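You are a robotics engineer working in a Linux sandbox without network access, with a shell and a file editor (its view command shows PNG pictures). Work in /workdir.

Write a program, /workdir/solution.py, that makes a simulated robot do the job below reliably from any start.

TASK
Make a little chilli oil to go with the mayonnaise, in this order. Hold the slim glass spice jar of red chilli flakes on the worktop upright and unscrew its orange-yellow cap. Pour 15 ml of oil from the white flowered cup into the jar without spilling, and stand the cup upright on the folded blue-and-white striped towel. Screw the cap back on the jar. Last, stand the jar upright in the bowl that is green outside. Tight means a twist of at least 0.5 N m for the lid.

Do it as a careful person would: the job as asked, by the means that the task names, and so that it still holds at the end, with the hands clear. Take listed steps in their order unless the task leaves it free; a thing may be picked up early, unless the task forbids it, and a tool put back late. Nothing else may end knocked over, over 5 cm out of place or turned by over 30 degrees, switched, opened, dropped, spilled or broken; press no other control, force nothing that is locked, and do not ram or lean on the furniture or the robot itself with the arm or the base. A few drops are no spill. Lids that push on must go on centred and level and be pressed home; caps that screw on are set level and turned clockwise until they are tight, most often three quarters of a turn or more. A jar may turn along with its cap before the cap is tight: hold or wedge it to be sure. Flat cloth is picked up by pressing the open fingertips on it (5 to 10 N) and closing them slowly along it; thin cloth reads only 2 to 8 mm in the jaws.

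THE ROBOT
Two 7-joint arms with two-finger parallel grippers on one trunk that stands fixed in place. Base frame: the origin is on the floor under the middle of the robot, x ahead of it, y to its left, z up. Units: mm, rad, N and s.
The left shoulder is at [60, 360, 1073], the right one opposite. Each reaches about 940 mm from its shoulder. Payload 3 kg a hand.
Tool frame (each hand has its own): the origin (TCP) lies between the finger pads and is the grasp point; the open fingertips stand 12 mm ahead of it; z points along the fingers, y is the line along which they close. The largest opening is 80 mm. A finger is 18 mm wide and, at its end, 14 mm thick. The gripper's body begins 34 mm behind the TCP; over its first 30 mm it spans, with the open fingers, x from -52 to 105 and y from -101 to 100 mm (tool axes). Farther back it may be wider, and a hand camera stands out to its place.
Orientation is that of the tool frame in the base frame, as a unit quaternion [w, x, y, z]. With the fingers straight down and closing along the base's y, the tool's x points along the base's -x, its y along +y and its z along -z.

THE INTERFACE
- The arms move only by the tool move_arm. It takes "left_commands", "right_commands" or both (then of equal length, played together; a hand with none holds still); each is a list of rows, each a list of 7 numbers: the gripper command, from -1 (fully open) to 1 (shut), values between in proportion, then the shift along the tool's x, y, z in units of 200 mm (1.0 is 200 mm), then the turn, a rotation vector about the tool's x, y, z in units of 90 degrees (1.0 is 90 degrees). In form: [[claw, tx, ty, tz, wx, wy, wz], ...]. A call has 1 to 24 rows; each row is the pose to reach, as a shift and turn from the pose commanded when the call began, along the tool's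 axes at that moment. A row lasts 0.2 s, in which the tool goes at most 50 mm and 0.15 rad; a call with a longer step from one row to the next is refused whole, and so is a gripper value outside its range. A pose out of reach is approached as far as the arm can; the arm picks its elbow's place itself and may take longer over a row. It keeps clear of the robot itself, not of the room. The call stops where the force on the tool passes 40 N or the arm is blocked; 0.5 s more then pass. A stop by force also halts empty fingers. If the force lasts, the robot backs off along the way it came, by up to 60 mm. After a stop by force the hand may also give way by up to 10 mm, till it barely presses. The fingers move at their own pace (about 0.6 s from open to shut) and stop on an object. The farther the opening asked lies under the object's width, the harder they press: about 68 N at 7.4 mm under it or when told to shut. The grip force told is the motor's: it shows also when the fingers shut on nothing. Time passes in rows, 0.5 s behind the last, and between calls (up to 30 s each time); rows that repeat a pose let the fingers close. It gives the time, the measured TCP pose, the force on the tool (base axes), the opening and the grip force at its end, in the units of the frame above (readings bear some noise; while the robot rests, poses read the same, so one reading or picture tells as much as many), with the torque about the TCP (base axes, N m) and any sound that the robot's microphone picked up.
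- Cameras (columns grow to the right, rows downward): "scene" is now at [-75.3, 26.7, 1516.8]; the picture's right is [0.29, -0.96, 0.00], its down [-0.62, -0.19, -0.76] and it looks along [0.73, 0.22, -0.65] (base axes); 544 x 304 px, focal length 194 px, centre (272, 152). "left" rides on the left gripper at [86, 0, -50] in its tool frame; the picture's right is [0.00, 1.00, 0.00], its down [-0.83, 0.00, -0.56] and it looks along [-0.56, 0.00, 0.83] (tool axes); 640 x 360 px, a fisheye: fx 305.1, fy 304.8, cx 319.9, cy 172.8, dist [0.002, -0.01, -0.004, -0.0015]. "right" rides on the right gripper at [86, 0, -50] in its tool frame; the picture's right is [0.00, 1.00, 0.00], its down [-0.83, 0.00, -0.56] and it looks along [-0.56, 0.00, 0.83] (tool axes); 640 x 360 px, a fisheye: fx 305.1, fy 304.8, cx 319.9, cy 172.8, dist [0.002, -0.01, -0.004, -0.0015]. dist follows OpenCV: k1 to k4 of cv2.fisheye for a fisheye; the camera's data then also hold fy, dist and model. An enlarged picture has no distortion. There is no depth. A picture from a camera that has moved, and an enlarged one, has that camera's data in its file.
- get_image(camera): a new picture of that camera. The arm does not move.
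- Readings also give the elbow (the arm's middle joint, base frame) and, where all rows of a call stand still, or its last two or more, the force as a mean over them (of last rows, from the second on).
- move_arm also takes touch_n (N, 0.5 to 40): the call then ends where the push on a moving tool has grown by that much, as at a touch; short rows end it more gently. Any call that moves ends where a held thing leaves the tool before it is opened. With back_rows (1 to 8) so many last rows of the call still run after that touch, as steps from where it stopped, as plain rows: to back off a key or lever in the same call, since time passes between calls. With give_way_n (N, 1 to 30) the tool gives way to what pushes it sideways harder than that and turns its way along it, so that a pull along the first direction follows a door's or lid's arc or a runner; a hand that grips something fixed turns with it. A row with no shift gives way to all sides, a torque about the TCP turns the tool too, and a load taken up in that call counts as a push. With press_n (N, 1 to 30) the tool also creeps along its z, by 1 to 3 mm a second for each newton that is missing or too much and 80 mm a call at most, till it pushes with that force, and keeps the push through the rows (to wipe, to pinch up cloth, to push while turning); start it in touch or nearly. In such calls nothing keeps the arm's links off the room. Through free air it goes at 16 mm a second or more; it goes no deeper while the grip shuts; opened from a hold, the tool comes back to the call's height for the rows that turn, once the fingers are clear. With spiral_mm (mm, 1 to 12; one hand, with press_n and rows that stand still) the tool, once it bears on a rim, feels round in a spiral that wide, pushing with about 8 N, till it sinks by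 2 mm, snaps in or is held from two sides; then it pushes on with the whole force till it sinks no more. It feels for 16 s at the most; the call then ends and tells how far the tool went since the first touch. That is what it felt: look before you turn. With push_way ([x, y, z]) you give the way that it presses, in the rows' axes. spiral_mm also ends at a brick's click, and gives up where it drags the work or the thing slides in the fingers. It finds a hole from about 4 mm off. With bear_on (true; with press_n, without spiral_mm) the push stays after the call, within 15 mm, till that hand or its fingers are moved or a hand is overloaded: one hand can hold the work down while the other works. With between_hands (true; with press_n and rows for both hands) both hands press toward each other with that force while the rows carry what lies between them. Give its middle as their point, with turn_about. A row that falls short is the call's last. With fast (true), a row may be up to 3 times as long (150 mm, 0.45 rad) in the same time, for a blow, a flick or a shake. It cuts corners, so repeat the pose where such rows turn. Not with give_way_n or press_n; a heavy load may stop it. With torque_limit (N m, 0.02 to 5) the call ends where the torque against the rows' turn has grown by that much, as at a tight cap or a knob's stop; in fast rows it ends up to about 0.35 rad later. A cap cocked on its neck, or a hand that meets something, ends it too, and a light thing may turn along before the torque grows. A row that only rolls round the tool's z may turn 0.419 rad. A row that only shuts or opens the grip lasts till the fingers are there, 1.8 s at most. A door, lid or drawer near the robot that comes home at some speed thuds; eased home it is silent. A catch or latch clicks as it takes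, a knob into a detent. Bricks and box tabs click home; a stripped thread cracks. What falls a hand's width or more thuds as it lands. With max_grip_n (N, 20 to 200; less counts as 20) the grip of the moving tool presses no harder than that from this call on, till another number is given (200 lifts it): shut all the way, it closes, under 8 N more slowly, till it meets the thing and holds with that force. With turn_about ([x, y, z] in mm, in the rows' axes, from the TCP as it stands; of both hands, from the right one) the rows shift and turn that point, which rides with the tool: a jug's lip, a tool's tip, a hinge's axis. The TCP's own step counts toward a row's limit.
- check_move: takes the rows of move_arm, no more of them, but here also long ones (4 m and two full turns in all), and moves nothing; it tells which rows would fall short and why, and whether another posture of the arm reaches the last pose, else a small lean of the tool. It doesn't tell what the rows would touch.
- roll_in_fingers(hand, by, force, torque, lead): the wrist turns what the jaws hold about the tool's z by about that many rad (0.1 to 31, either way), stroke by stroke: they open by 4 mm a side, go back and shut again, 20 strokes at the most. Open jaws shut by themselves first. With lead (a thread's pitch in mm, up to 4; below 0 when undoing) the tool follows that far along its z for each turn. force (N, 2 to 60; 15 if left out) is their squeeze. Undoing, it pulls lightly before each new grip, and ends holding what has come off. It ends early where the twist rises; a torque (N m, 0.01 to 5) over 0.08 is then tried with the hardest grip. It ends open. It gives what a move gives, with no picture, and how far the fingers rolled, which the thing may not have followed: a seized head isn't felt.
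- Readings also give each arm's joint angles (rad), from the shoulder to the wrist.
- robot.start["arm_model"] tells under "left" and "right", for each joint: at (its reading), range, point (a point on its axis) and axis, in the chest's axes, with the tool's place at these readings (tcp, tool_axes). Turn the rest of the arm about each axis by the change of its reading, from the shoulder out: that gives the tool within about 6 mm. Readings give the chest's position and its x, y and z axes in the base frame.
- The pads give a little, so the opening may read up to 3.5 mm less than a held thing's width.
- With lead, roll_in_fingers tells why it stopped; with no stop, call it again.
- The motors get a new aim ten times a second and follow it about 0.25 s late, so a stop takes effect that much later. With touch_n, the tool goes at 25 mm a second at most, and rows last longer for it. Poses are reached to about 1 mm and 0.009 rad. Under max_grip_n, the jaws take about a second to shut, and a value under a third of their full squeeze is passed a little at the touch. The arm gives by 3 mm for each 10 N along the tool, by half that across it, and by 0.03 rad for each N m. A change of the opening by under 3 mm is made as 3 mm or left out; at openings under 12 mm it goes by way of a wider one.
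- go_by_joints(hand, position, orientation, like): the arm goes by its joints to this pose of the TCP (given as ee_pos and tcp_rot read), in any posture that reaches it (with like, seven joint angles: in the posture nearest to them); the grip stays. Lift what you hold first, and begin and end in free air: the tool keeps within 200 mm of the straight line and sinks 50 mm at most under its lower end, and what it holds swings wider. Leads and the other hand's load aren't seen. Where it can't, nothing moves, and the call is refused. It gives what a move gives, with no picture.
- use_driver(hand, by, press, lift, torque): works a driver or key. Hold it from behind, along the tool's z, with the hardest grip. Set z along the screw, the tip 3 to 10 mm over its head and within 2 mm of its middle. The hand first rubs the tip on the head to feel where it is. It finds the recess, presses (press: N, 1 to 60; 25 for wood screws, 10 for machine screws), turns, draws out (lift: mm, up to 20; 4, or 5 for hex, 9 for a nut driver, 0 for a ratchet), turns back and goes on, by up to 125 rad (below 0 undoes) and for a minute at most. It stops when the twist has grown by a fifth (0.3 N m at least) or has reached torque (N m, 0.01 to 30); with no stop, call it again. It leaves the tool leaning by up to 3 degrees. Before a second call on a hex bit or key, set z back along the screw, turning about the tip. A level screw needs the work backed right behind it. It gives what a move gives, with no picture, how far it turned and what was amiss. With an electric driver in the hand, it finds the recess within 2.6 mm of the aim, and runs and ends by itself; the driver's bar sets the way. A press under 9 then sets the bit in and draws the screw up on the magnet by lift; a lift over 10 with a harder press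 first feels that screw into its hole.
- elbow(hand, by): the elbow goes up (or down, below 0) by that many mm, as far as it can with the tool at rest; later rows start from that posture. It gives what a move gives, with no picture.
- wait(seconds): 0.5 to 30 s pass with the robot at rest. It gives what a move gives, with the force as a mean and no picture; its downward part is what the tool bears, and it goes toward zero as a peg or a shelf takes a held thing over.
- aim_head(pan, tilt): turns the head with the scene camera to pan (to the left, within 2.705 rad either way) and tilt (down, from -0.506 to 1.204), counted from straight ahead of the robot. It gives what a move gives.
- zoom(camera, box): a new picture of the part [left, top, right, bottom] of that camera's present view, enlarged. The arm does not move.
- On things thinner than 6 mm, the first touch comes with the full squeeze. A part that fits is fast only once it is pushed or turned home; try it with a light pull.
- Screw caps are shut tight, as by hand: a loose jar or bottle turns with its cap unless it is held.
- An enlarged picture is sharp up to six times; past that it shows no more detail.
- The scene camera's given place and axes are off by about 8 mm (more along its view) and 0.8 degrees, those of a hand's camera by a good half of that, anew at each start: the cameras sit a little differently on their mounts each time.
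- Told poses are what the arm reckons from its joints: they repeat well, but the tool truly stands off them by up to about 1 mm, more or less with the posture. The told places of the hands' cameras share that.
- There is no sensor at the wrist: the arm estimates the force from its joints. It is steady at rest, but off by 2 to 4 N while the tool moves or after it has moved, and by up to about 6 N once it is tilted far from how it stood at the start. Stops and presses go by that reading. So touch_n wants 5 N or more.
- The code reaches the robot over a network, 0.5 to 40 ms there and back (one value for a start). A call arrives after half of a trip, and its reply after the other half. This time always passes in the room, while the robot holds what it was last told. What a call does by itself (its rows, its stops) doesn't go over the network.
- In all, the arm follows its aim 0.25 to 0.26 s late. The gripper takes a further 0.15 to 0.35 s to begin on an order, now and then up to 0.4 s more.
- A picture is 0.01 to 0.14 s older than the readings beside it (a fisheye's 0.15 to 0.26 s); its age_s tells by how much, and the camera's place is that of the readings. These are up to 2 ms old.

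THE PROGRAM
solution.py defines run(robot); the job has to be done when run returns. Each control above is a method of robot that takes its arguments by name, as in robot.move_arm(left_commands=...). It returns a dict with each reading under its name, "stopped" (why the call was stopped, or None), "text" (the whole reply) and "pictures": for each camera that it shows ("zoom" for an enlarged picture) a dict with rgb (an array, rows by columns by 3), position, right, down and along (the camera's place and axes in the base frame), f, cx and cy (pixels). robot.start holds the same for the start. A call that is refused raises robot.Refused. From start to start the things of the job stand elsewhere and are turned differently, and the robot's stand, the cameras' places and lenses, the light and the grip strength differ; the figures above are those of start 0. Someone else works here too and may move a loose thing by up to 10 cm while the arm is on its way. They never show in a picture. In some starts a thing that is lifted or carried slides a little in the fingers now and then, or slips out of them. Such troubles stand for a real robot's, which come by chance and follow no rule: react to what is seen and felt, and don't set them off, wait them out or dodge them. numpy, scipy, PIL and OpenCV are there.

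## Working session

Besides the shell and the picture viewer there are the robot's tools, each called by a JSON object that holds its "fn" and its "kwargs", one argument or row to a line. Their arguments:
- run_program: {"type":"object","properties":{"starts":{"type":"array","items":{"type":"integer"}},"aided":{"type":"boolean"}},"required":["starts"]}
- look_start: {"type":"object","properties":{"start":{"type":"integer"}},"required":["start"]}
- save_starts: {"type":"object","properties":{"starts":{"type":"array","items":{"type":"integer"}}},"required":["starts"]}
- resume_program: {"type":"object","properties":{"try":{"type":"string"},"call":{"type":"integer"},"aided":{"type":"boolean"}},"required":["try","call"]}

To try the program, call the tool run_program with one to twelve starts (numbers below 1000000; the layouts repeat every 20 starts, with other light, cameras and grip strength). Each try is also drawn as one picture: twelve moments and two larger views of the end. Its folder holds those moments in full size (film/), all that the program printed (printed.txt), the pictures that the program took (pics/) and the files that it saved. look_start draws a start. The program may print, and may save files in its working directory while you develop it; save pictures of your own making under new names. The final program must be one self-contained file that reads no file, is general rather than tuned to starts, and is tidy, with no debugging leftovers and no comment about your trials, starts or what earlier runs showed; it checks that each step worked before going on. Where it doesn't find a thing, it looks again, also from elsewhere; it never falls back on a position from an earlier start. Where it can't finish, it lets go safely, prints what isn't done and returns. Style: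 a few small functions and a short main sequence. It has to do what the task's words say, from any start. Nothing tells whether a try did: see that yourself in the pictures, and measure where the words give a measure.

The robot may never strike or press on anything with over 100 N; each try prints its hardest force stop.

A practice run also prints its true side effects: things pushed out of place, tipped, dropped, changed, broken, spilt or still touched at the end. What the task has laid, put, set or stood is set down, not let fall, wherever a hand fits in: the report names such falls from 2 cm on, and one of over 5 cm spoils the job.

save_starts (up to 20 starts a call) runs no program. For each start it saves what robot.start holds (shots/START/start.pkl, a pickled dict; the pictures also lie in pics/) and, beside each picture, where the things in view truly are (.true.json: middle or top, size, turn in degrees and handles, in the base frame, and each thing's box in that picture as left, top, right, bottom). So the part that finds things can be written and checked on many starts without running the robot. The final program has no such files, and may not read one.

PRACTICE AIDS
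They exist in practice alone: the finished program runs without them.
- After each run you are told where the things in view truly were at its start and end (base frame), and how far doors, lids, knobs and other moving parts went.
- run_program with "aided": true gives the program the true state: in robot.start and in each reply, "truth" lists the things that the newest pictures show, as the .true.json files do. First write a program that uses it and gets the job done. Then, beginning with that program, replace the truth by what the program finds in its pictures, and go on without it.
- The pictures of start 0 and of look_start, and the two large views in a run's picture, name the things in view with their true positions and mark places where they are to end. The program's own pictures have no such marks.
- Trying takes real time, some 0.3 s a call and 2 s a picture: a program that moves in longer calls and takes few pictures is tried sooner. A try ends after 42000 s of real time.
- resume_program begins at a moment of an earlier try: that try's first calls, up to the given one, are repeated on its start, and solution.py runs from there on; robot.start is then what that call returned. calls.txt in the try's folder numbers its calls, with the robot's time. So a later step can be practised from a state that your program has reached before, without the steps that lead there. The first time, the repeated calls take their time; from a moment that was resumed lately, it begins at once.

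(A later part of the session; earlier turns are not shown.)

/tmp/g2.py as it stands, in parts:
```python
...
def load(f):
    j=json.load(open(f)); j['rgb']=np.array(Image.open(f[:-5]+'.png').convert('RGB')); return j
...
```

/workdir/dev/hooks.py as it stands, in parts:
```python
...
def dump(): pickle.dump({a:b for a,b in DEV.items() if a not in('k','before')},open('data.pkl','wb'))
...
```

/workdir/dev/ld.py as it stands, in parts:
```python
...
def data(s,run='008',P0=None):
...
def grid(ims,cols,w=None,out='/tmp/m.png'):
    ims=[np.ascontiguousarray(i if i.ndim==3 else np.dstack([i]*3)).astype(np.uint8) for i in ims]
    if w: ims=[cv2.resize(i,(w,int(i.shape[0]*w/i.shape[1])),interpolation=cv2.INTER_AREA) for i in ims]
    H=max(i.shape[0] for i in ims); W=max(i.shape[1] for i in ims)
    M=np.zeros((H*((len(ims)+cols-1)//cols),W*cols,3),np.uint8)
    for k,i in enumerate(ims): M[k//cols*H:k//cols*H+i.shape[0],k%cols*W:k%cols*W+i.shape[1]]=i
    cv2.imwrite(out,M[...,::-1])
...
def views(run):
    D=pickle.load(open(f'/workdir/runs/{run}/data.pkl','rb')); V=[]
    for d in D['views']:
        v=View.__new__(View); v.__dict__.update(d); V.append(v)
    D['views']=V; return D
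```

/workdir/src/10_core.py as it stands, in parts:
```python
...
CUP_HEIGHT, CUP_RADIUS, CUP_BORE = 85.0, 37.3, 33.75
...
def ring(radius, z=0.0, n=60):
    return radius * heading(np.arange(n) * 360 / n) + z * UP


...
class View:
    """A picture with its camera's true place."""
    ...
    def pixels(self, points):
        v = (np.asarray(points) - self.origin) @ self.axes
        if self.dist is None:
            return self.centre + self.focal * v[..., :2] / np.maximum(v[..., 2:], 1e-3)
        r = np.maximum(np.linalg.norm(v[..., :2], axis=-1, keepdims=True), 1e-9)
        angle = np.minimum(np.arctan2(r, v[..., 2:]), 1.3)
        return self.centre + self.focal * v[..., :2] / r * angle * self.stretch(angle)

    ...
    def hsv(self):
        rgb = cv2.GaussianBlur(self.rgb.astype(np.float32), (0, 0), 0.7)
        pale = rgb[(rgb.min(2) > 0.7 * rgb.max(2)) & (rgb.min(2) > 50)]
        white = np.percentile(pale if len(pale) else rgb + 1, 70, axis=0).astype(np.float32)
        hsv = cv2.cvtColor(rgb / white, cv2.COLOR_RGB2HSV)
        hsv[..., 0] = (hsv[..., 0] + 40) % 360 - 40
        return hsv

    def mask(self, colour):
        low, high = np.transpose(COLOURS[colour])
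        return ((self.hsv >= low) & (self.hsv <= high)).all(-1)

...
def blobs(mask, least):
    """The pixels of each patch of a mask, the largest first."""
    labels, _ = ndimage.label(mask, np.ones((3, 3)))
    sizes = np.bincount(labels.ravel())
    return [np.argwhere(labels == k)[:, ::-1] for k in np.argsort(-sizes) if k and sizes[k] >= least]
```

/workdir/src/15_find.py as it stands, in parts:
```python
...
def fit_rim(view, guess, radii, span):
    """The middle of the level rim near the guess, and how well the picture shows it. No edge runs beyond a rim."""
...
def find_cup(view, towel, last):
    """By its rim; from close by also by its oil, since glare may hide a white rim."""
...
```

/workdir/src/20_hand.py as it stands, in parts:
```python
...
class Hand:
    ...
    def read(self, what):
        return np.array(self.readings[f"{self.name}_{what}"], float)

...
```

```bash
cd /workdir; cat src/30_kitchen.py; head -30 runs/060_start212/log.txt | cut -c1-170; ls runs/060_start212/pics | head -30 | tr '\n' ' '
```

```text
# ---------------------------------------------------------------- the worktop

# Balls (x, y, z in tool axes, radius) that fill an open hand and its wrist.
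HAND_PARTS = np.array([
    (0, 47, 2, 12), (0, -47, 2, 12), (0, 68, -22, 16), (0, -68, -22, 16), (0, 85, -54, 20), (0, -85, -54, 20),
    (0, 45, -54, 20), (0, -45, -54, 20), (-34, 0, -65, 22), (87, 0, -51, 27), (0, 0, -110, 55), (0, 0, -165, 55),
    (0, 0, -220, 70), (0, 0, -290, 70), (60, 62, -207, 48)])

# Where the hands look at the worktop from (x, y, yaw, lean); the later ones serve when a thing is not found.
VANTAGES = [
    [("right", 540, -190, 180, 30), ("left", 540, 260, 180, 30), ("right", 610, -120, 180, 8),
     ("left", 640, 210, 180, 4)],
    [("right", 560, -330, 180, 20), ("left", 620, 90, 180, 22), ("left", 700, 130, 165, 0),
     ("left", 640, 380, 180, 12)],
    [("left", 470, 330, 150, 15), ("right", 470, -40, 210, 25), ("right", 480, -300, 200, 0)],
]
SPOTS = lattice(np.arange(280, 900, 10), np.arange(-400, 500, 10), [TOP])


def room(poses, bulks):
    """The least gap between a hand at these poses and upright cylinders."""
    balls = np.array([pose[:3] + HAND_PARTS[:, :3] @ attitude(*pose[3:]).T for pose in poses])
    return min((np.maximum(apart(balls, place) - radius, balls[..., 2] - top) - HAND_PARTS[:, 3]).min()
               for place, radius, top in bulks)


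def gap(places, bulks):
    """The least level distance between these places and upright cylinders."""
    return min(np.min(apart(places, place)) - radius for place, radius, _ in bulks)


class Kitchen:
    """The two hands and what is known of the things."""

    def __init__(self, robot):
        readings = dict(robot.start)
        self.left, self.right = Hand(robot, "left", readings), Hand(robot, "right", readings)
        self.cap = Thing("cap", lambda view: find_cap(view, TOP), CAP_RADIUS, CAP_HEIGHT, 2 * CAP_RADIUS)
        self.bowl = Thing("bowl", lambda view: find_bowl(view, self.bowl.place), BOWL_RADIUS + 2, BOWL_HEIGHT)
        self.towel = Thing("towel", find_towel, 0.7 * TOWEL_SIDE, TOWEL_HEIGHT)
        self.jar, self.cup = Jar(), Cup(self.towel)
        self.leeway = None              # for each of the SPOTS, how far the worktop is bare round it
        self.shunned = []               # spots that no hand could bring a thing to
        self.work_poses = None          # where the hands go when they work on the cap
        self.oil_to_keep = None         # the depth of oil that is to stay in the cup

    def park(self):
        self.right.park()
        self.left.park()

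    def survey(self):
        """Find the things and map the bare worktop."""
        views, missing = [], [self.jar, self.cap, self.towel, self.cup, self.bowl]
        for vantages in VANTAGES:
            for name, x, y, yaw, lean in vantages:
                hand = getattr(self, name)
                hand.travel(np.array([x, y, TOP + 320, yaw, lean]))
                views.append(hand.look())
                if vantages is not VANTAGES[0]:
                    hand.park()
            self.park()
            missing = [thing for thing in missing if not thing.spot(views)]
            if not missing or missing == [self.cap] and self.jar.state != "open":
                return self.map_worktop(views)
        raise Trouble(f"the {missing[-1].name} is nowhere to be seen")

    def map_worktop(self, views):
        """The jar's and the cup's places count as bare, since those two may be moved."""
        bare = np.any([view.sample(bare_worktop(view), SPOTS) > 0.5 for view in views]
                      + [apart(SPOTS, thing.place) < thing.radius + 15 for thing in (self.jar, self.cup)], 0)
        bare &= SPOTS[:, 0] > front_edge(views) + 4
        self.leeway = 10 * ndimage.distance_transform_edt(np.pad(bare.reshape(-1, 90), 1))[1:-1, 1:-1].ravel()

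    def bare_spots(self, leeway, x, y):
        """Places within these ranges with that much bare worktop round them."""
        inside = ((SPOTS >= (x[0], y[0], 0)) & (SPOTS <= (x[1], y[1], TOP)) & (SPOTS % 20 == 0)).all(1)
        return [spot for spot in SPOTS[inside & (self.leeway >= leeway)]
                if all(apart(spot, shunned) > 70 for shunned in self.shunned)]

    def others(self, *but):
        """What a hand or a carried thing must keep clear of."""
        things = [self.jar, self.cup, self.bowl] + [self.cap] * (self.jar.state == "open")
        return [bulk for thing in things if thing not in but for bulk in thing.bulk()]

    def way(self, hand, thing, start, goal):
        """The poses that carry a thing low from start to goal: over flat things, and round the others if it can be."""
        flat = self.towel.bulk() + self.cap.bulk() * (self.jar.state == "open")

        def margin(*stops, bulks=self.others(thing, self.cap)):
            line = np.concatenate([np.linspace(a[:3], b[:3], 16) for a, b in zip(stops, stops[1:])])
            return gap(line, bulks) - thing.radius

        enough = min(15, margin(start, start) - 2, margin(goal, goal) - 2)
        vias = [np.r_[via[:2], (start[2:] + goal[2:]) / 2] for via in self.bare_spots(20, (340, 760), (-300, 420))]
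        vias.sort(key=lambda via: apart(via, start) + apart(via, goal))
        for stops in ([start, goal], *([start, via, goal] for via in vias)):
            if margin(*stops) > enough and (len(stops) == 2 or hand.can(*stops)):
                if margin(*stops, bulks=flat) > 0:
                    return stops[1:]
                return [raised(stop, TOWEL_HEIGHT) for stop in stops] + [goal]
        return [raised(start, JAR_HEIGHT), raised(goal, JAR_HEIGHT), goal]


===== survey
2.2 r travel/_leant/_sounds [ 539.9 -190.1 1220.   180.    30.1] op 79.9 F [-1.  -1.8  0. ] Mz 0.1 q [ 10  12   7  79   8 118  19]   
  view 0 {'cap': array([775.,  26., 994.]), 'cap_rot': (65.0, 0), 'jar': array([775.,  26., 950.]), 'jar_rot': (65.0, 0), 'cup': array([ 729.1, -223. ,  943. ])}
4.4 l travel/_leant/_sounds [ 540.   260.6 1219.9  180.    30.1] op 79.9 F [ 0.3  0.5 -2. ] Mz 0.0 q [  8   9   1  83   5 118  11]   
  view 1 {'cap': array([775.,  26., 994.]), 'cap_rot': (65.0, 0), 'jar': array([775.,  26., 950.]), 'jar_rot': (65.0, 0), 'cup': array([ 729.1, -223. ,  943. ])}
6.5 r travel/_leant/_sounds [ 609.4 -119.5 1220.7  179.9    8. ] op 79.9 F [-0.4 -1.5  0.6] Mz 0.06 q [15 13  9 78  1 96 24]   
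  view 2 {'cap': array([775.,  26., 994.]), 'cap_rot': (65.0, 0), 'jar': array([775.,  26., 950.]), 'jar_rot': (65.0, 0), 'cup': array([ 729.1, -223. ,  943. ])}
8.4 l travel/_leant/_sounds [ 640.4  209.7 1220.   180.     4. ] op 79.9 F [-5.4 -0.7  1.4] Mz 0.1 q [12 10  3 82  0 91 15]   
  view 3 {'cap': array([775.,  26., 994.]), 'cap_rot': (65.0, 0), 'jar': array([775.,  26., 950.]), 'jar_rot': (65.0, 0), 'cup': array([ 729.1, -223. ,  943. ])}
11.4 r travel/_leant/_sounds [ 420.7 -401.2 1220.8  180.5   -0.2] op 79.9 F [-2.4 -1.2 -0.1] Mz -0.01 q [  3 -36  -7 130  -4  85  -3]   
14.1 l travel/_leant/_sounds [ 420.1  400.  1219.1  180.    -0.2] op 79.9 F [-1.3 -2.   0.4] Mz -0.06 q [  3 -36  -7 131  -4  85  -2]   
  spot jar 4 [772.8  25.8 994. ] tight err 2.2 -0.2
  spot cap 4 NOT  
  spot towel 4 [727.8 217.  917. ]  err 8.2 1.0
  spot cup 4 NOT None 
  spot bowl 4 [ 619.1 -422.4  968. ]  err -0.1 -3.4
17.8 r travel/_leant/_sounds [ 560.5 -330.4 1219.6  179.8   20.2] op 79.9 F [-1.1 -1.7 -0.3] Mz 0.13 q [  6   4  -3  90   1 107   3]   
  view 4 {'jar': array([775.,  26., 950.]), 'jar_rot': (65.0, 0), 'cup': array([ 729.1, -223. ,  943. ])}
19.8 r travel/_leant/_sounds [ 419.8 -400.2 1219.9  179.9   -0.1] op 79.9 F [-3.3  0.3 -1.2] Mz -0.13 q [  3 -36  -6 130  -4  85  -2]   
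22.9 l travel/_leant/_sounds [ 620.9   90.4 1220.4  180.1   21.9] op 79.9 F [-2.2  1.2  1.5] Mz 0.0 q [ 18  36   9  42   5 122  28]   
  view 5 {'cap': array([775.,  26., 994.]), 'cap_rot': (65.0, 0), 'jar': array([775.,  26., 950.]), 'jar_rot': (65.0, 0), 'cup': array([ 729.1, -223. ,  943. ])}
26.1 l travel/_leant/_sounds [ 420.   400.3 1219.6  179.9    0.1] op 79.9 F [-1.9 -1.4  1.1] Mz 0.06 q [  3 -36  -7 130  -4  85  -2]   
29.2 l travel/_leant/_sounds [ 700.5  129.9 1219.6  165.2    0.2] op 79.9 F [-3.   0.  -0.8] Mz 0.02 q [16 27  6 59 -3 94  6]   
  view 6 {'cap': array([775.,  26., 994.]), 'cap_rot': (65.0, 0), 'jar': array([775.,  26., 950.]), 'jar_rot': (65.0, 0), 'cup': array([ 729.1, -223. ,  943. ])}
32.3 l travel/_leant/_sounds [ 419.9  401.2 1218.2  179.9   -0.1] op 79.9 F [-1.3 -2.2  1.6] Mz 0.09 q [  2 -36  -6 131  -3  85  -3]   
34.6 l travel/_leant/_sounds [ 640.1  379.5 1220.5  179.8   11.8] op 79.9 F [-1.8 -1.1  1.2] Mz -0.02 q [  3  13  -6  77   1 101  -3]   
  view 7 {'cap': array([775.,  26., 994.]), 'cap_rot': (65.0, 0), 'jar': array([775.,  26., 950.]), 'jar_rot': (65.0, 0), 'cup': array([ 729.1, -223. ,  943. ])}
37.0 l travel/_leant/_sounds [ 419.9  399.  1221.   180.     0. ] op 79.9 F [-1.9 -1.9 -0.6] Mz 0.02 q [  3 -36  -7 130  -4  85  -2]   
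38.1 r travel/_leant/_sounds [ 420.1 -400.1 1219.7  179.9   -0.1] op 79.9 F [-1.4 -0.7 -1.2] Mz 0.15 q [  3 -36  -6 130  -4  85  -2]   
39.2 l travel/_leant/_sounds [ 419.9  399.8 1220.   180.     0. ] op 79.9 F [-2.5 -2.5  0.4] Mz 0.02 q [  3 -36  -7 130  -4  85  -2]   
000_left.json 000_left.png 000_right.json 000_right.png 000_scene.json 000_scene.png 002_right.json 002_right.png 004_left.json 004_left.png 007_right.json 007_right.png 009_left.json 009_left.png 014_right.json 014_right.png 018_left.json 018_left.png 022_left.json 022_left.png 026_left.json 026_left.png 032_left.json 032_left.png 036_right.json 036_right.png 040_right.json 040_right.png 049_right.json 049_right.png 
```

```bash
cd /workdir && sed -n 140,260p src/15_find.py; python3 - <<'E'
exec(open('/workdir/dev/ld.py').read())
D=views('060_start212')
V=D['views']; print(len(V),[v.hand for v in V[:12]])
grid([v.rgb for v in V[:6]],2)
E
```

```text
def front_edge(views):
    """How far ahead the worktop begins: at the last long straight edge that runs across the pictures."""
    lines = lattice(np.arange(250, 640, 2), np.arange(-300, 300, 10), [TOP]).reshape(-1, 60, 3)
    return lines[np.max([view.follows(lines).mean(1) for view in views], 0) > 0.55, 0, 0].max(initial=0)


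class Thing:
    """Something on the worktop, the room it takes and where it was last seen."""

    def __init__(self, name, finder, radius, height, width=None):
        self.name, self.finder, self.radius, self.height, self.width = name, finder, radius, height, width
        self.place = None

    def spot(self, views):
        """Take the place from the best sighting; returns the pictures that show the thing there."""
        seen = [(score, place, view) for view in views for place, score in self.finder(view)
                if score > 0.55 and 280 < place[0] < 1050 and abs(place[1]) < 650]
        if seen:
            self.place = max(seen, key=lambda sighting: sighting[0])[1]
        return list({view for _, place, view in seen if apart(place, self.place) < 15})

    def bulk(self, place=None):
        """Upright cylinders (place, radius, top) that hold the thing where it is, or at another place."""
        return [(self.place if place is None else place, self.radius, TOP + self.height)]


class Jar(Thing):
    def __init__(self):
        super().__init__("jar", self.find, JAR_RADIUS + 2, JAR_HEIGHT + 7, 2 * CAP_RADIUS)
        self.state = "tight"

    def find(self, view):
        return {"tight": find_cap(view, TOP + CAP_SEAT), "loose": find_cap(view, TOP + CAP_SEAT + 4),
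                "open": find_mouth(view), "fallen": find_fallen_jar(view)}[self.state]

    def spot(self, views):
        """Pictures from several places also tell the jar's state."""
        if len(views) > 1 and self.place is not None:
            likely, other = ("tight", "fallen") if self.state in ("tight", "fallen") else ("loose", "open")
            self.state = likely
            if not super().spot(views):
                self.state = other
        return super().spot(views)


class Cup(Thing):
    def __init__(self, towel):
        super().__init__("cup", lambda view: find_cup(view, towel.place, self.place), 72, CUP_HEIGHT, 2 * CUP_RADIUS)
        self.handle = None

    def spot(self, views):
        showing = super().spot(views)
        if showing and len(views) > 1:
            self.handle = find_handle(showing, self.place)
        return showing

    def bulk(self, place=None, handle=None):
        rim, handle = (self.place, self.handle) if place is None else (place, handle)
        return [(rim, CUP_RADIUS + 3, rim[2]), (rim + 54 * heading(handle), 20, rim[2] - 5)]


88 ['right', 'left', 'right', 'left', 'right', 'left', 'left', 'left', 'left', 'right', 'right', 'right']
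```

View /tmp/m.png

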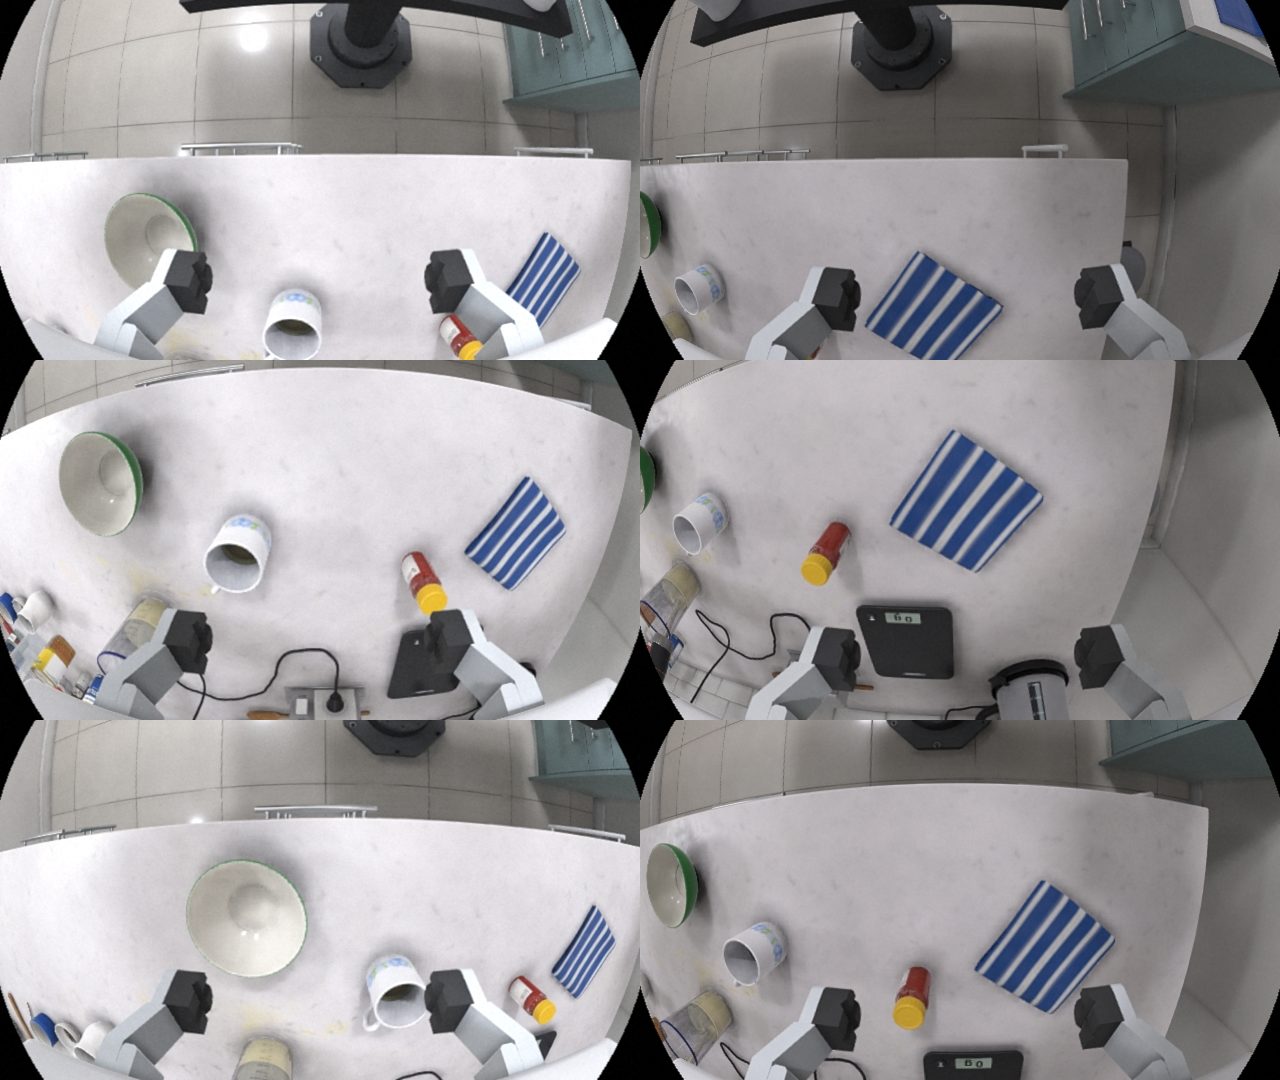

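```bash
cd /workdir && python3 - <<'E'
exec(open('/workdir/dev/ld.py').read())
D=views('060_start212')
V=D['views']
T=np.array([729.1,-223,985])
for i,v in enumerate(V[:11]):
    r=[(np.round(p[:2]-T[:2]),round(s,2)) for p,s in find_cup(v,np.array([727,217,917.]),None)]
    p,s=fit_rim(v,T,(CUP_BORE,CUP_RADIUS),20)
    print(i,v.hand,[len(b) for b in blobs(v.mask('olive'),10)[:5]],r,'| at truth',np.round(p-T),round(s,2))
E
sed -n 1,200p src/40_handling.py
```

```text
0 right [] [] | at truth [ 0. -1.  0.] 0.8
1 left [] [] | at truth [-1. -0.  0.] 0.69
2 right [] [] | at truth [ 0. -1.  0.] 0.8
3 left [] [] | at truth [ 0. -3.  0.] 0.75
4 right [] [] | at truth [-2. -2.  0.] 0.7
5 left [] [] | at truth [-3.  1.  0.] 0.8
6 left [80] [(array([ 545., -100.]), np.float64(0.23))] | at truth [-2. -0.  0.] 0.77
7 left [12] [] | at truth [ 5. -3.  0.] 0.63
8 left [] [] | at truth [-21. -21.   0.] 0.0
9 right [] [] | at truth [ 2. -0.  0.] 0.75
10 right [73, 23] [(array([ 531., -114.]), np.float64(0.32))] | at truth [-1. -3.  0.] 0.72
# ---------------------------------------------------------------- taking, carrying and setting down

LIFT = 25                               # things are carried this low over the worktop


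def shows_near(hand, thing, place):
    """Whether the thing is seen near this place: from where the empty hand is, or else from above."""
    if not thing.spot([hand.look()]):
        yaw = 180 + bearing(place[:3] - hand.shoulder)
        hand.travel(posed(place[:3] - 25 * heading(yaw), CLEAR + 40, yaw, 0))
        if not thing.spot([hand.look()]):
            return False
    return apart(thing.place, place) < 25


def sight(hand, thing, vantage):
    """Look at the thing from close by, and follow it till the hand is lined up. Returns how far it was off."""
    planned = thing.place
    for _ in range(3):
        before = thing.place
        hand.travel(moved(vantage, before - planned))
        if not shows_near(hand, thing, planned):
            raise Trouble(f"the {thing.name} is not where it was")
        if apart(thing.place, before) < 4:
            break
    return thing.place - planned


def take(hand, thing, pose, width=None, vantage=None, play=14):
    """Correct the pose by a close look, go in and grip. Returns the pose."""
    pose = moved(pose, sight(hand, thing, backed(pose, 60) if vantage is None else vantage))
    hand.grip(min(thing.width + play, 80))
    hand.travel(backed(pose, 60))
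    hand.move(backed(pose, 35), speed=80)
    if not hand.move(pose, touch_n=12):
        raise Trouble(f"the hand met something at the {thing.name}")
    if abs(hand.grip(0) - (width or thing.width)) > 4:
        raise Trouble(f"the fingers missed the {thing.name}")
    hand.trail = [pose]
    return pose


def carry(hand, thing, poses):
    for pose in poses:
        if not hand.move(pose, speed=60, spin=25) or abs(hand.read("opening") - thing.width) > 8:
            hand.call("wait", seconds=1)        # empty fingers then read as shut
            raise Trouble(f"the {thing.name} slipped or met something")
        hand.trail.append(pose)


def set_down(hand, pose):
    """Lower what the hand holds till it stands. Returns how far above the pose that was."""
    if hand.move(raised(pose, 5), touch_n=10):
        hand.move(raised(pose, -4), speed=6, touch_n=6)
    return hand.place[2] - pose[2]


def let_go(hand):
    """Open a little and draw back, slowly at first so that nothing comes along."""
    hand.grip(min(hand.read("opening") + 14, 80))
    hand.trail = []
    hand.move(backed(hand.pose, 10), speed=10)
    hand.move(backed(hand.pose, 50), speed=100)
    hand.grip(80)


def clear_hands(kitchen):
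    """Put back whatever is being carried, let go and withdraw."""
    for hand in (kitchen.right, kitchen.left):
        if len(hand.trail) > 1 and hand.read("opening") > 15:
            for pose in hand.trail[:0:-1]:
                hand.move(pose, speed=60, spin=20)
            set_down(hand, hand.trail[0])
        if hand.claw > -1:
            let_go(hand)
    kitchen.park()


def confirm(hand, thing, goal):
    thing.place = goal
    if not shows_near(hand, thing, goal):
        raise Trouble(f"the {thing.name} does not stand where it was put")
    hand.park()


def ways_from_above(kitchen, thing, start, end, turns):
    """Hands and poses that could bring a thing from one gripping point to another, the handiest first."""
    hands = sorted((kitchen.right, kitchen.left), key=lambda hand: apart([start, end], hand.shoulder).max())
    for lean in (0, -15) if min(start[2], end[2]) < TOP + 40 else (0, -15, -30):
        for hand in hands:
            here, there = (180 + bearing(place - hand.shoulder) for place in (start, end))
            if turns:
                across = [wrap(thing.handle + angle - here) for angle in (0, 180, 30, -30, 150, -150)]
                yaws = sorted(((here + by, here + by + turn) for by in across for turn in turns),
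                              key=lambda pair: max(abs(pair[0] - here), abs(pair[1] - there)))[:4]
            else:
                yaws = [(here + by, there + by) for by in (0, 35, -35, 70, -70)]
            for first, last in yaws:
                yield hand, np.r_[start, first, lean], np.r_[end, last, lean]


def take_from_above(kitchen, thing, height, goal, turns=(), lift=LIFT):
    """Grip a thing at this height so that the fingers can go on to the goal. Returns the hand and both its poses."""
    bulks = kitchen.others(thing) if thing is kitchen.cup else kitchen.others(kitchen.jar, kitchen.cap)
    for hand, start, end in ways_from_above(kitchen, thing, at(thing.place, height), goal, turns):
        if room([start, end], bulks) > 8 and hand.can(backed(start, 60), start, raised(start, lift), raised(end, lift),
                                                      end, backed(end, 60)):
            return hand, take(hand, thing, start), end
    kitchen.shunned.append(goal)
    raise Trouble(f"no hand can move the {thing.name}")


def shift(kitchen, thing, goal, turns=()):
    """Move the shut jar or the cup to another place on the worktop. Returns how far that turned it."""
    height = TOP + (GRIP_CAP if thing is kitchen.jar else CUP_HEIGHT - 14)
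    hand, start, end = take_from_above(kitchen, thing, height, at(goal, height), turns)
    carry(hand, thing, [raised(start, LIFT), *kitchen.way(hand, thing, raised(start, LIFT), raised(end, LIFT))])
    set_down(hand, end)
    let_go(hand)
    confirm(hand, thing, goal)
    return end[3] - start[3]


def stand_jar_up(kitchen):
    """The left hand takes the fallen jar from above, brings it to the work spot and swings it upright."""
    hand, jar, bulks = kitchen.left, kitchen.jar, kitchen.others(kitchen.jar)
    hold = kitchen.work_poses[0]
    for askew, lean in product((0, 30, -30), (-6, -20)):
        start = posed(jar.place, TOP + JAR_RADIUS, (jar.place[3] + askew + 45) % 360 - 45, lean)
        lying, end = posed(hold, start[2], 230, lean), posed(hold, hold[2], hold[3], lean + 90)
        lift = LIFT + JAR_HEIGHT * (gap(np.linspace(start, lying, 16), bulks) < GRIP_JAR + 10)
        poses = [raised(pose, lift) for pose in (start, lying, end)]
        if room([start], bulks) > 3 and hand.can(backed(start, 120), start, *poses, end):
            off = take(hand, jar, start, width=2 * JAR_RADIUS - 1, vantage=backed(start, 120), play=36) - start
            carry(hand, jar, [poses[0] + off, *poses[1:]])
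            set_down(hand, end)
            let_go(hand)
            jar.state = "tight"
            return confirm(hand, jar, end[:3])
    raise Trouble("the fallen jar is out of reach")
```

```bash
cd /workdir && python3 - <<'E'
exec(open('/workdir/dev/ld.py').read())
D=views('060_start212')
V=D['views']
T=np.array([729.1,-223,985])
ims=[]
for i in (0,2,4,9,10,5):
    v=V[i]
    u=v.pixels(T-[0,0,30]).astype(int); x0,y0=max(u[0]-50,0),min(max(u[1]-50,0),260)
    ims.append(cv2.resize(v.rgb[y0:y0+100,x0:x0+100],None,fx=3,fy=3,interpolation=cv2.INTER_NEAREST))
    h=v.hsv[y0:y0+100,x0:x0+100]; inside=np.zeros((100,100),np.uint8); cv2.fillConvexPoly(inside,(v.pixels(T+ring(31))-[x0,y0]).astype(np.int32),1)
    m=(inside>0)&(h[...,2]<0.45)
    if m.any(): print(i,m.sum(),np.percentile(h[m],[10,50,90],axis=0).T.round(2).tolist())
grid(ims,6)
E
```

```text
0 408 [[46.66, 52.95, 146.41], [0.05, 0.18, 0.23], [0.25, 0.29, 0.38]]
2 472 [[45.23, 52.68, 117.97], [0.06, 0.2, 0.25], [0.24, 0.28, 0.38]]
4 358 [[46.28, 69.15, 213.89], [0.05, 0.14, 0.23], [0.22, 0.28, 0.41]]
9 101 [[92.47, 199.36, 222.64], [0.03, 0.05, 0.07], [0.33, 0.41, 0.44]]
5 34 [[178.55, 200.49, 223.6], [0.05, 0.05, 0.06], [0.36, 0.43, 0.45]]
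```

View /tmp/m.png

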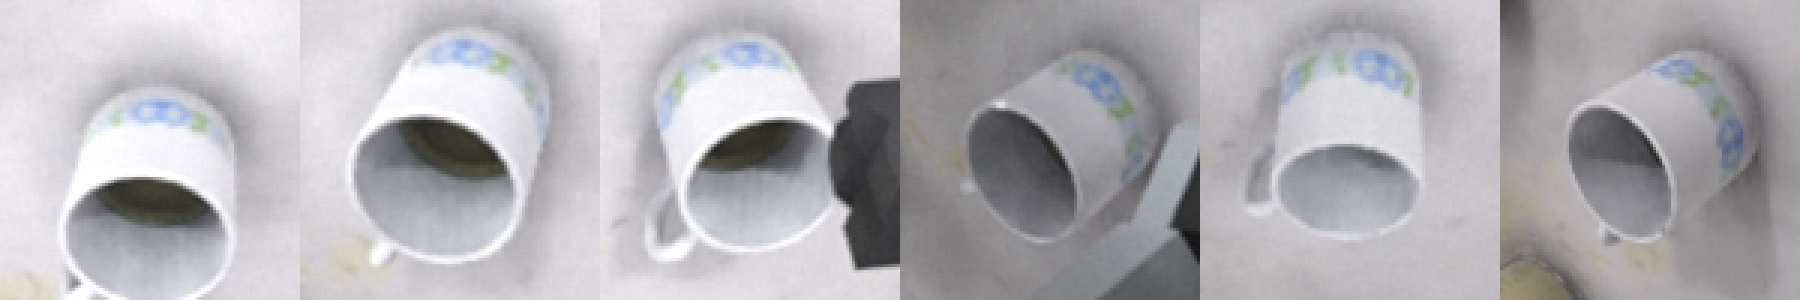

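```bash
cd /workdir && cat > /tmp/collect.py <<'E'
exec(open('/workdir/dev/ld.py').read())
import os
out={}
for f in sorted(glob.glob('/workdir/runs/0[2-6]*/data.pkl')):
    run=f.split('/')[-2]; s=run.split('start')[1]
    try: D=pickle.load(open(f,'rb'))
    except Exception as e: continue
    V=D.get('views')
    if not isinstance(V,list) or len(V)<4 or V[0].get('step')!='survey' or V[0]['clock']>6: continue
    T={}
    for d in V[:4]: T.update(d['truth'])
    if not T: continue
    for d in V[:4]: d.pop('hsv',None); d.pop('edges',None)
    out[s]=(V[:4],T)
pickle.dump(out,open('/tmp/surveys.pkl','wb')); print(len(out),sorted(map(int,out)))
E
python3 /tmp/collect.py; cat > /tmp/st.py <<'E'
exec(open('/workdir/dev/ld.py').read())
S=pickle.load(open('/tmp/surveys.pkl','rb'))
def mk(d):
    v=View.__new__(View); v.__dict__.update(d); return v
rows=[]
for s,(V,T) in S.items():
    V=[mk(d) for d in V]
    for h in ('right','left'):
        sat={'cap':[], 'oil':[], 'red':[], 'blue':[]}
        for v in V:
            if v.hand!=h: continue
            H=v.hsv
            def near(p,r):
                u=v.pixels(p); yy,xx=np.mgrid[:360,:640]; return (xx-u[0])**2+(yy-u[1])**2<r*r
            if 'cap' in T: m=near(T['cap'],12)&(H[...,0]>35)&(H[...,0]<60)&(H[...,1]>.2); sat['cap']+=list(H[m][:,1])
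            if 'jar' in T: m=near(T['jar']-[0,0,15],15)&(H[...,0]<18)&(H[...,1]>.2); sat['red']+=list(H[m][:,1])
            if 'cup' in T: m=near(T['cup']+[0,0,20],30)&(H[...,0]>35)&(H[...,0]<75)&(H[...,2]<.5)&(H[...,1]>.1); sat['oil']+=list(H[m][:,1])
            if 'towel' in T: m=near(T['towel'],30)&(H[...,0]>205)&(H[...,0]<235)&(H[...,1]>.2); sat['blue']+=list(H[m][:,1])
        rows.append([int(s),h=='left']+[np.percentile(x,70) if len(x)>60 else np.nan for x in sat.values()])
R=np.array(rows,float)
for k,n in enumerate(('cap','oil','red','blue')):
    x=R[:,2+k]; o=np.argsort(x)[:6]; print(n,np.isfinite(x).sum(),np.nanpercentile(x,[0,2,10,50,100]),[(int(R[i,0]),'RL'[int(R[i,1])]) for i in o])
E
python3 /tmp/st.py
```

```text
80 [0, 1, 7, 9, 13, 17, 100, 102, 103, 104, 105, 106, 108, 110, 111, 112, 114, 115, 116, 118, 119, 120, 123, 125, 126, 128, 133, 134, 136, 140, 142, 144, 147, 149, 151, 157, 160, 161, 162, 163, 164, 165, 166, 167, 168, 169, 170, 171, 172, 173, 174, 175, 176, 177, 178, 179, 180, 181, 182, 183, 184, 185, 186, 187, 188, 189, 190, 191, 192, 193, 194, 195, 196, 197, 198, 199, 200, 204, 212, 4514]
cap 160 [0.62 0.68 0.72 0.78 0.82] [(115, 'L'), (175, 'L'), (195, 'L'), (157, 'L'), (177, 'L'), (17, 'L')]
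oil 121 [0.23 0.27 0.3  0.44 0.56] [(212, 'R'), (184, 'R'), (102, 'L'), (162, 'L'), (164, 'L'), (184, 'L')]
red 160 [0.41 0.44 0.5  0.57 0.67] [(199, 'L'), (119, 'L'), (1, 'L'), (181, 'L'), (4514, 'R'), (179, 'L')]
blue 160 [0.45 0.48 0.52 0.61 0.68] [(151, 'R'), (181, 'R'), (204, 'R'), (171, 'R'), (177, 'R'), (191, 'R')]
```

```bash
cd /workdir && grep -n "=====\|STOP\|gauge depth\|TOPUP\|SOUND" runs/060_start215/log.txt | cut -c1-330 | sed -n 1,70p
```

```text
1:===== survey
17:===== open_jar
29:39.3 l set_down/_leant/_sounds [ 600.4  -20.5 1013.3  144.8   -0.1] op 37.3 F [ 0.2 -0.8  0.1] Mz -0.03 q [23 23 14 96 -6 61  4] {'touch_n': 10} STOP stopped in row 1 (left hand): the force on the tool changed by as much as was asked; the commanded pose now lies on the row's line, as far along as the tool got ["stopped in row
105:195.1 r set_down/_leant/_sounds [ 599.8 -159.8  914.2  200.3   -0.1] op 37.7 F [-0.1 -0.1  0.5] Mz 0.06 q [-13  20  34 121 -16  43  11] {'touch_n': 6} STOP stopped in row 8 (right hand): the force on the tool changed by as much as was asked; the commanded pose now lies on the row's line, as far along as the tool got ["stoppe
114:===== pour_oil
127:  gauge depth 25.83 upright 44.41 [ 8.2  0.4 -8.9]
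135:250.5 l set_down/_leant/_sounds [433.9  33.1 973.3  10.   43.9] op 73.8 F [ 0.  -3.  -0.7] Mz 0.05 q [ 27  -5  20 145 -72  36 -63] {'touch_n': 6} STOP stopped in row 8 (left hand): the force on the tool changed by as much as was asked; the commanded pose now lies on the row's line, as far along as the tool got ["stopped in r
172:  gauge depth 25.83 upright 44.68 [ 8.1  0.5 -9.6]
180:331.1 l set_down/_leant/_sounds [435.7  33.2 973.4   8.1  44.2] op 74.1 F [ 1.2 -1.4 -2.2] Mz -0.06 q [ 25  -5  21 145 -74  34 -63] {'touch_n': 6} STOP stopped in row 9 (left hand): the force on the tool changed by as much as was asked; the commanded pose now lies on the row's line, as far along as the tool got ["stopped in 
217:  gauge depth 25.86 upright 44.66 [ 8.7  0.3 -9.8]
225:412.3 l set_down/_leant/_sounds [435.2  33.2 972.8   7.8  43.9] op 74.1 F [ 0.3 -2.7 -2.2] Mz 0.04 q [ 25  -5  22 145 -74  34 -63] {'touch_n': 6} STOP stopped in row 8 (left hand): the force on the tool changed by as much as was asked; the commanded pose now lies on the row's line, as far along as the tool got ["stopped in r
262:  gauge depth 25.83 upright 44.57 [ 9.   0.1 -9.4]
270:492.6 l set_down/_leant/_sounds [435.   33.3 973.2   8.1  44. ] op 74.1 F [-0.2 -3.8 -1.4] Mz 0.04 q [ 25  -5  22 145 -74  34 -63] {'touch_n': 6} STOP stopped in row 9 (left hand): the force on the tool changed by as much as was asked; the commanded pose now lies on the row's line, as far along as the tool got ["stopped in r
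307:  gauge depth 25.84 upright 44.69 [ 7.8  0.4 -8.8]
315:572.7 l set_down/_leant/_sounds [435.1  32.4 974.1   8.1  43.9] op 73.6 F [ 1.1 -1.1 -1.6] Mz -0.11 q [ 24  -5  22 145 -74  34 -63] {'touch_n': 6} STOP stopped in row 8 (left hand): the force on the tool changed by as much as was asked; the commanded pose now lies on the row's line, as far along as the tool got ["stopped in 
351:  gauge depth 25.90 upright 44.65 [ 9.2  0.7 -9.2]
357:  gauge depth 25.44 upright 44.23 [ 9.1  0.4 -9.3]
380:  gauge depth 25.02 upright 44.20 [10.2  0.8 -7.9]
381:TOPUP False 3.7 25.438379649292713 25.01729128356844 65.64842821842352
407:  gauge depth 23.65 upright 44.10 [10.1  0.7 -7.6]
408:TOPUP True 1.0 25.01729128356844 23.648547424453966 63.89288763304845
436:  gauge depth 22.43 upright 44.02 [10.1  0.6 -8.1]
437:TOPUP True 1.0 23.648547424453966 22.428017870956168 64.93917378833171
465:  gauge depth 21.05 upright 43.87 [10.2  0.5 -8.2]
466:TOPUP True 0.4 22.428017870956168 21.04578538307218 65.4214475069677
496:  gauge depth 19.74 upright 43.74 [10.1  0.3 -7.9]
497:TOPUP True 1.3 21.04578538307218 19.739956266473442 67.2407122341909
508:  gauge depth 20.18 upright 43.53 [11.5  0.6 -6.7]
509:TOPUP False 1.0 19.739956266473442 20.176873832586494 68.0665253348391
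511:===== stand_cup_on_towel
518:891.2 l set_down/_leant/_sounds [530.5 311.1 989.8 235.2  43.6] op 73.8 F [ 0.2 -1.1 -6.9] Mz -0.06 q [-19  10  13 120  30  83  37] {'touch_n': 6} STOP stopped in row 9 (left hand): the force on the tool changed by as much as was asked; the commanded pose now lies on the row's line, as far along as the tool got ["stopped in 
```

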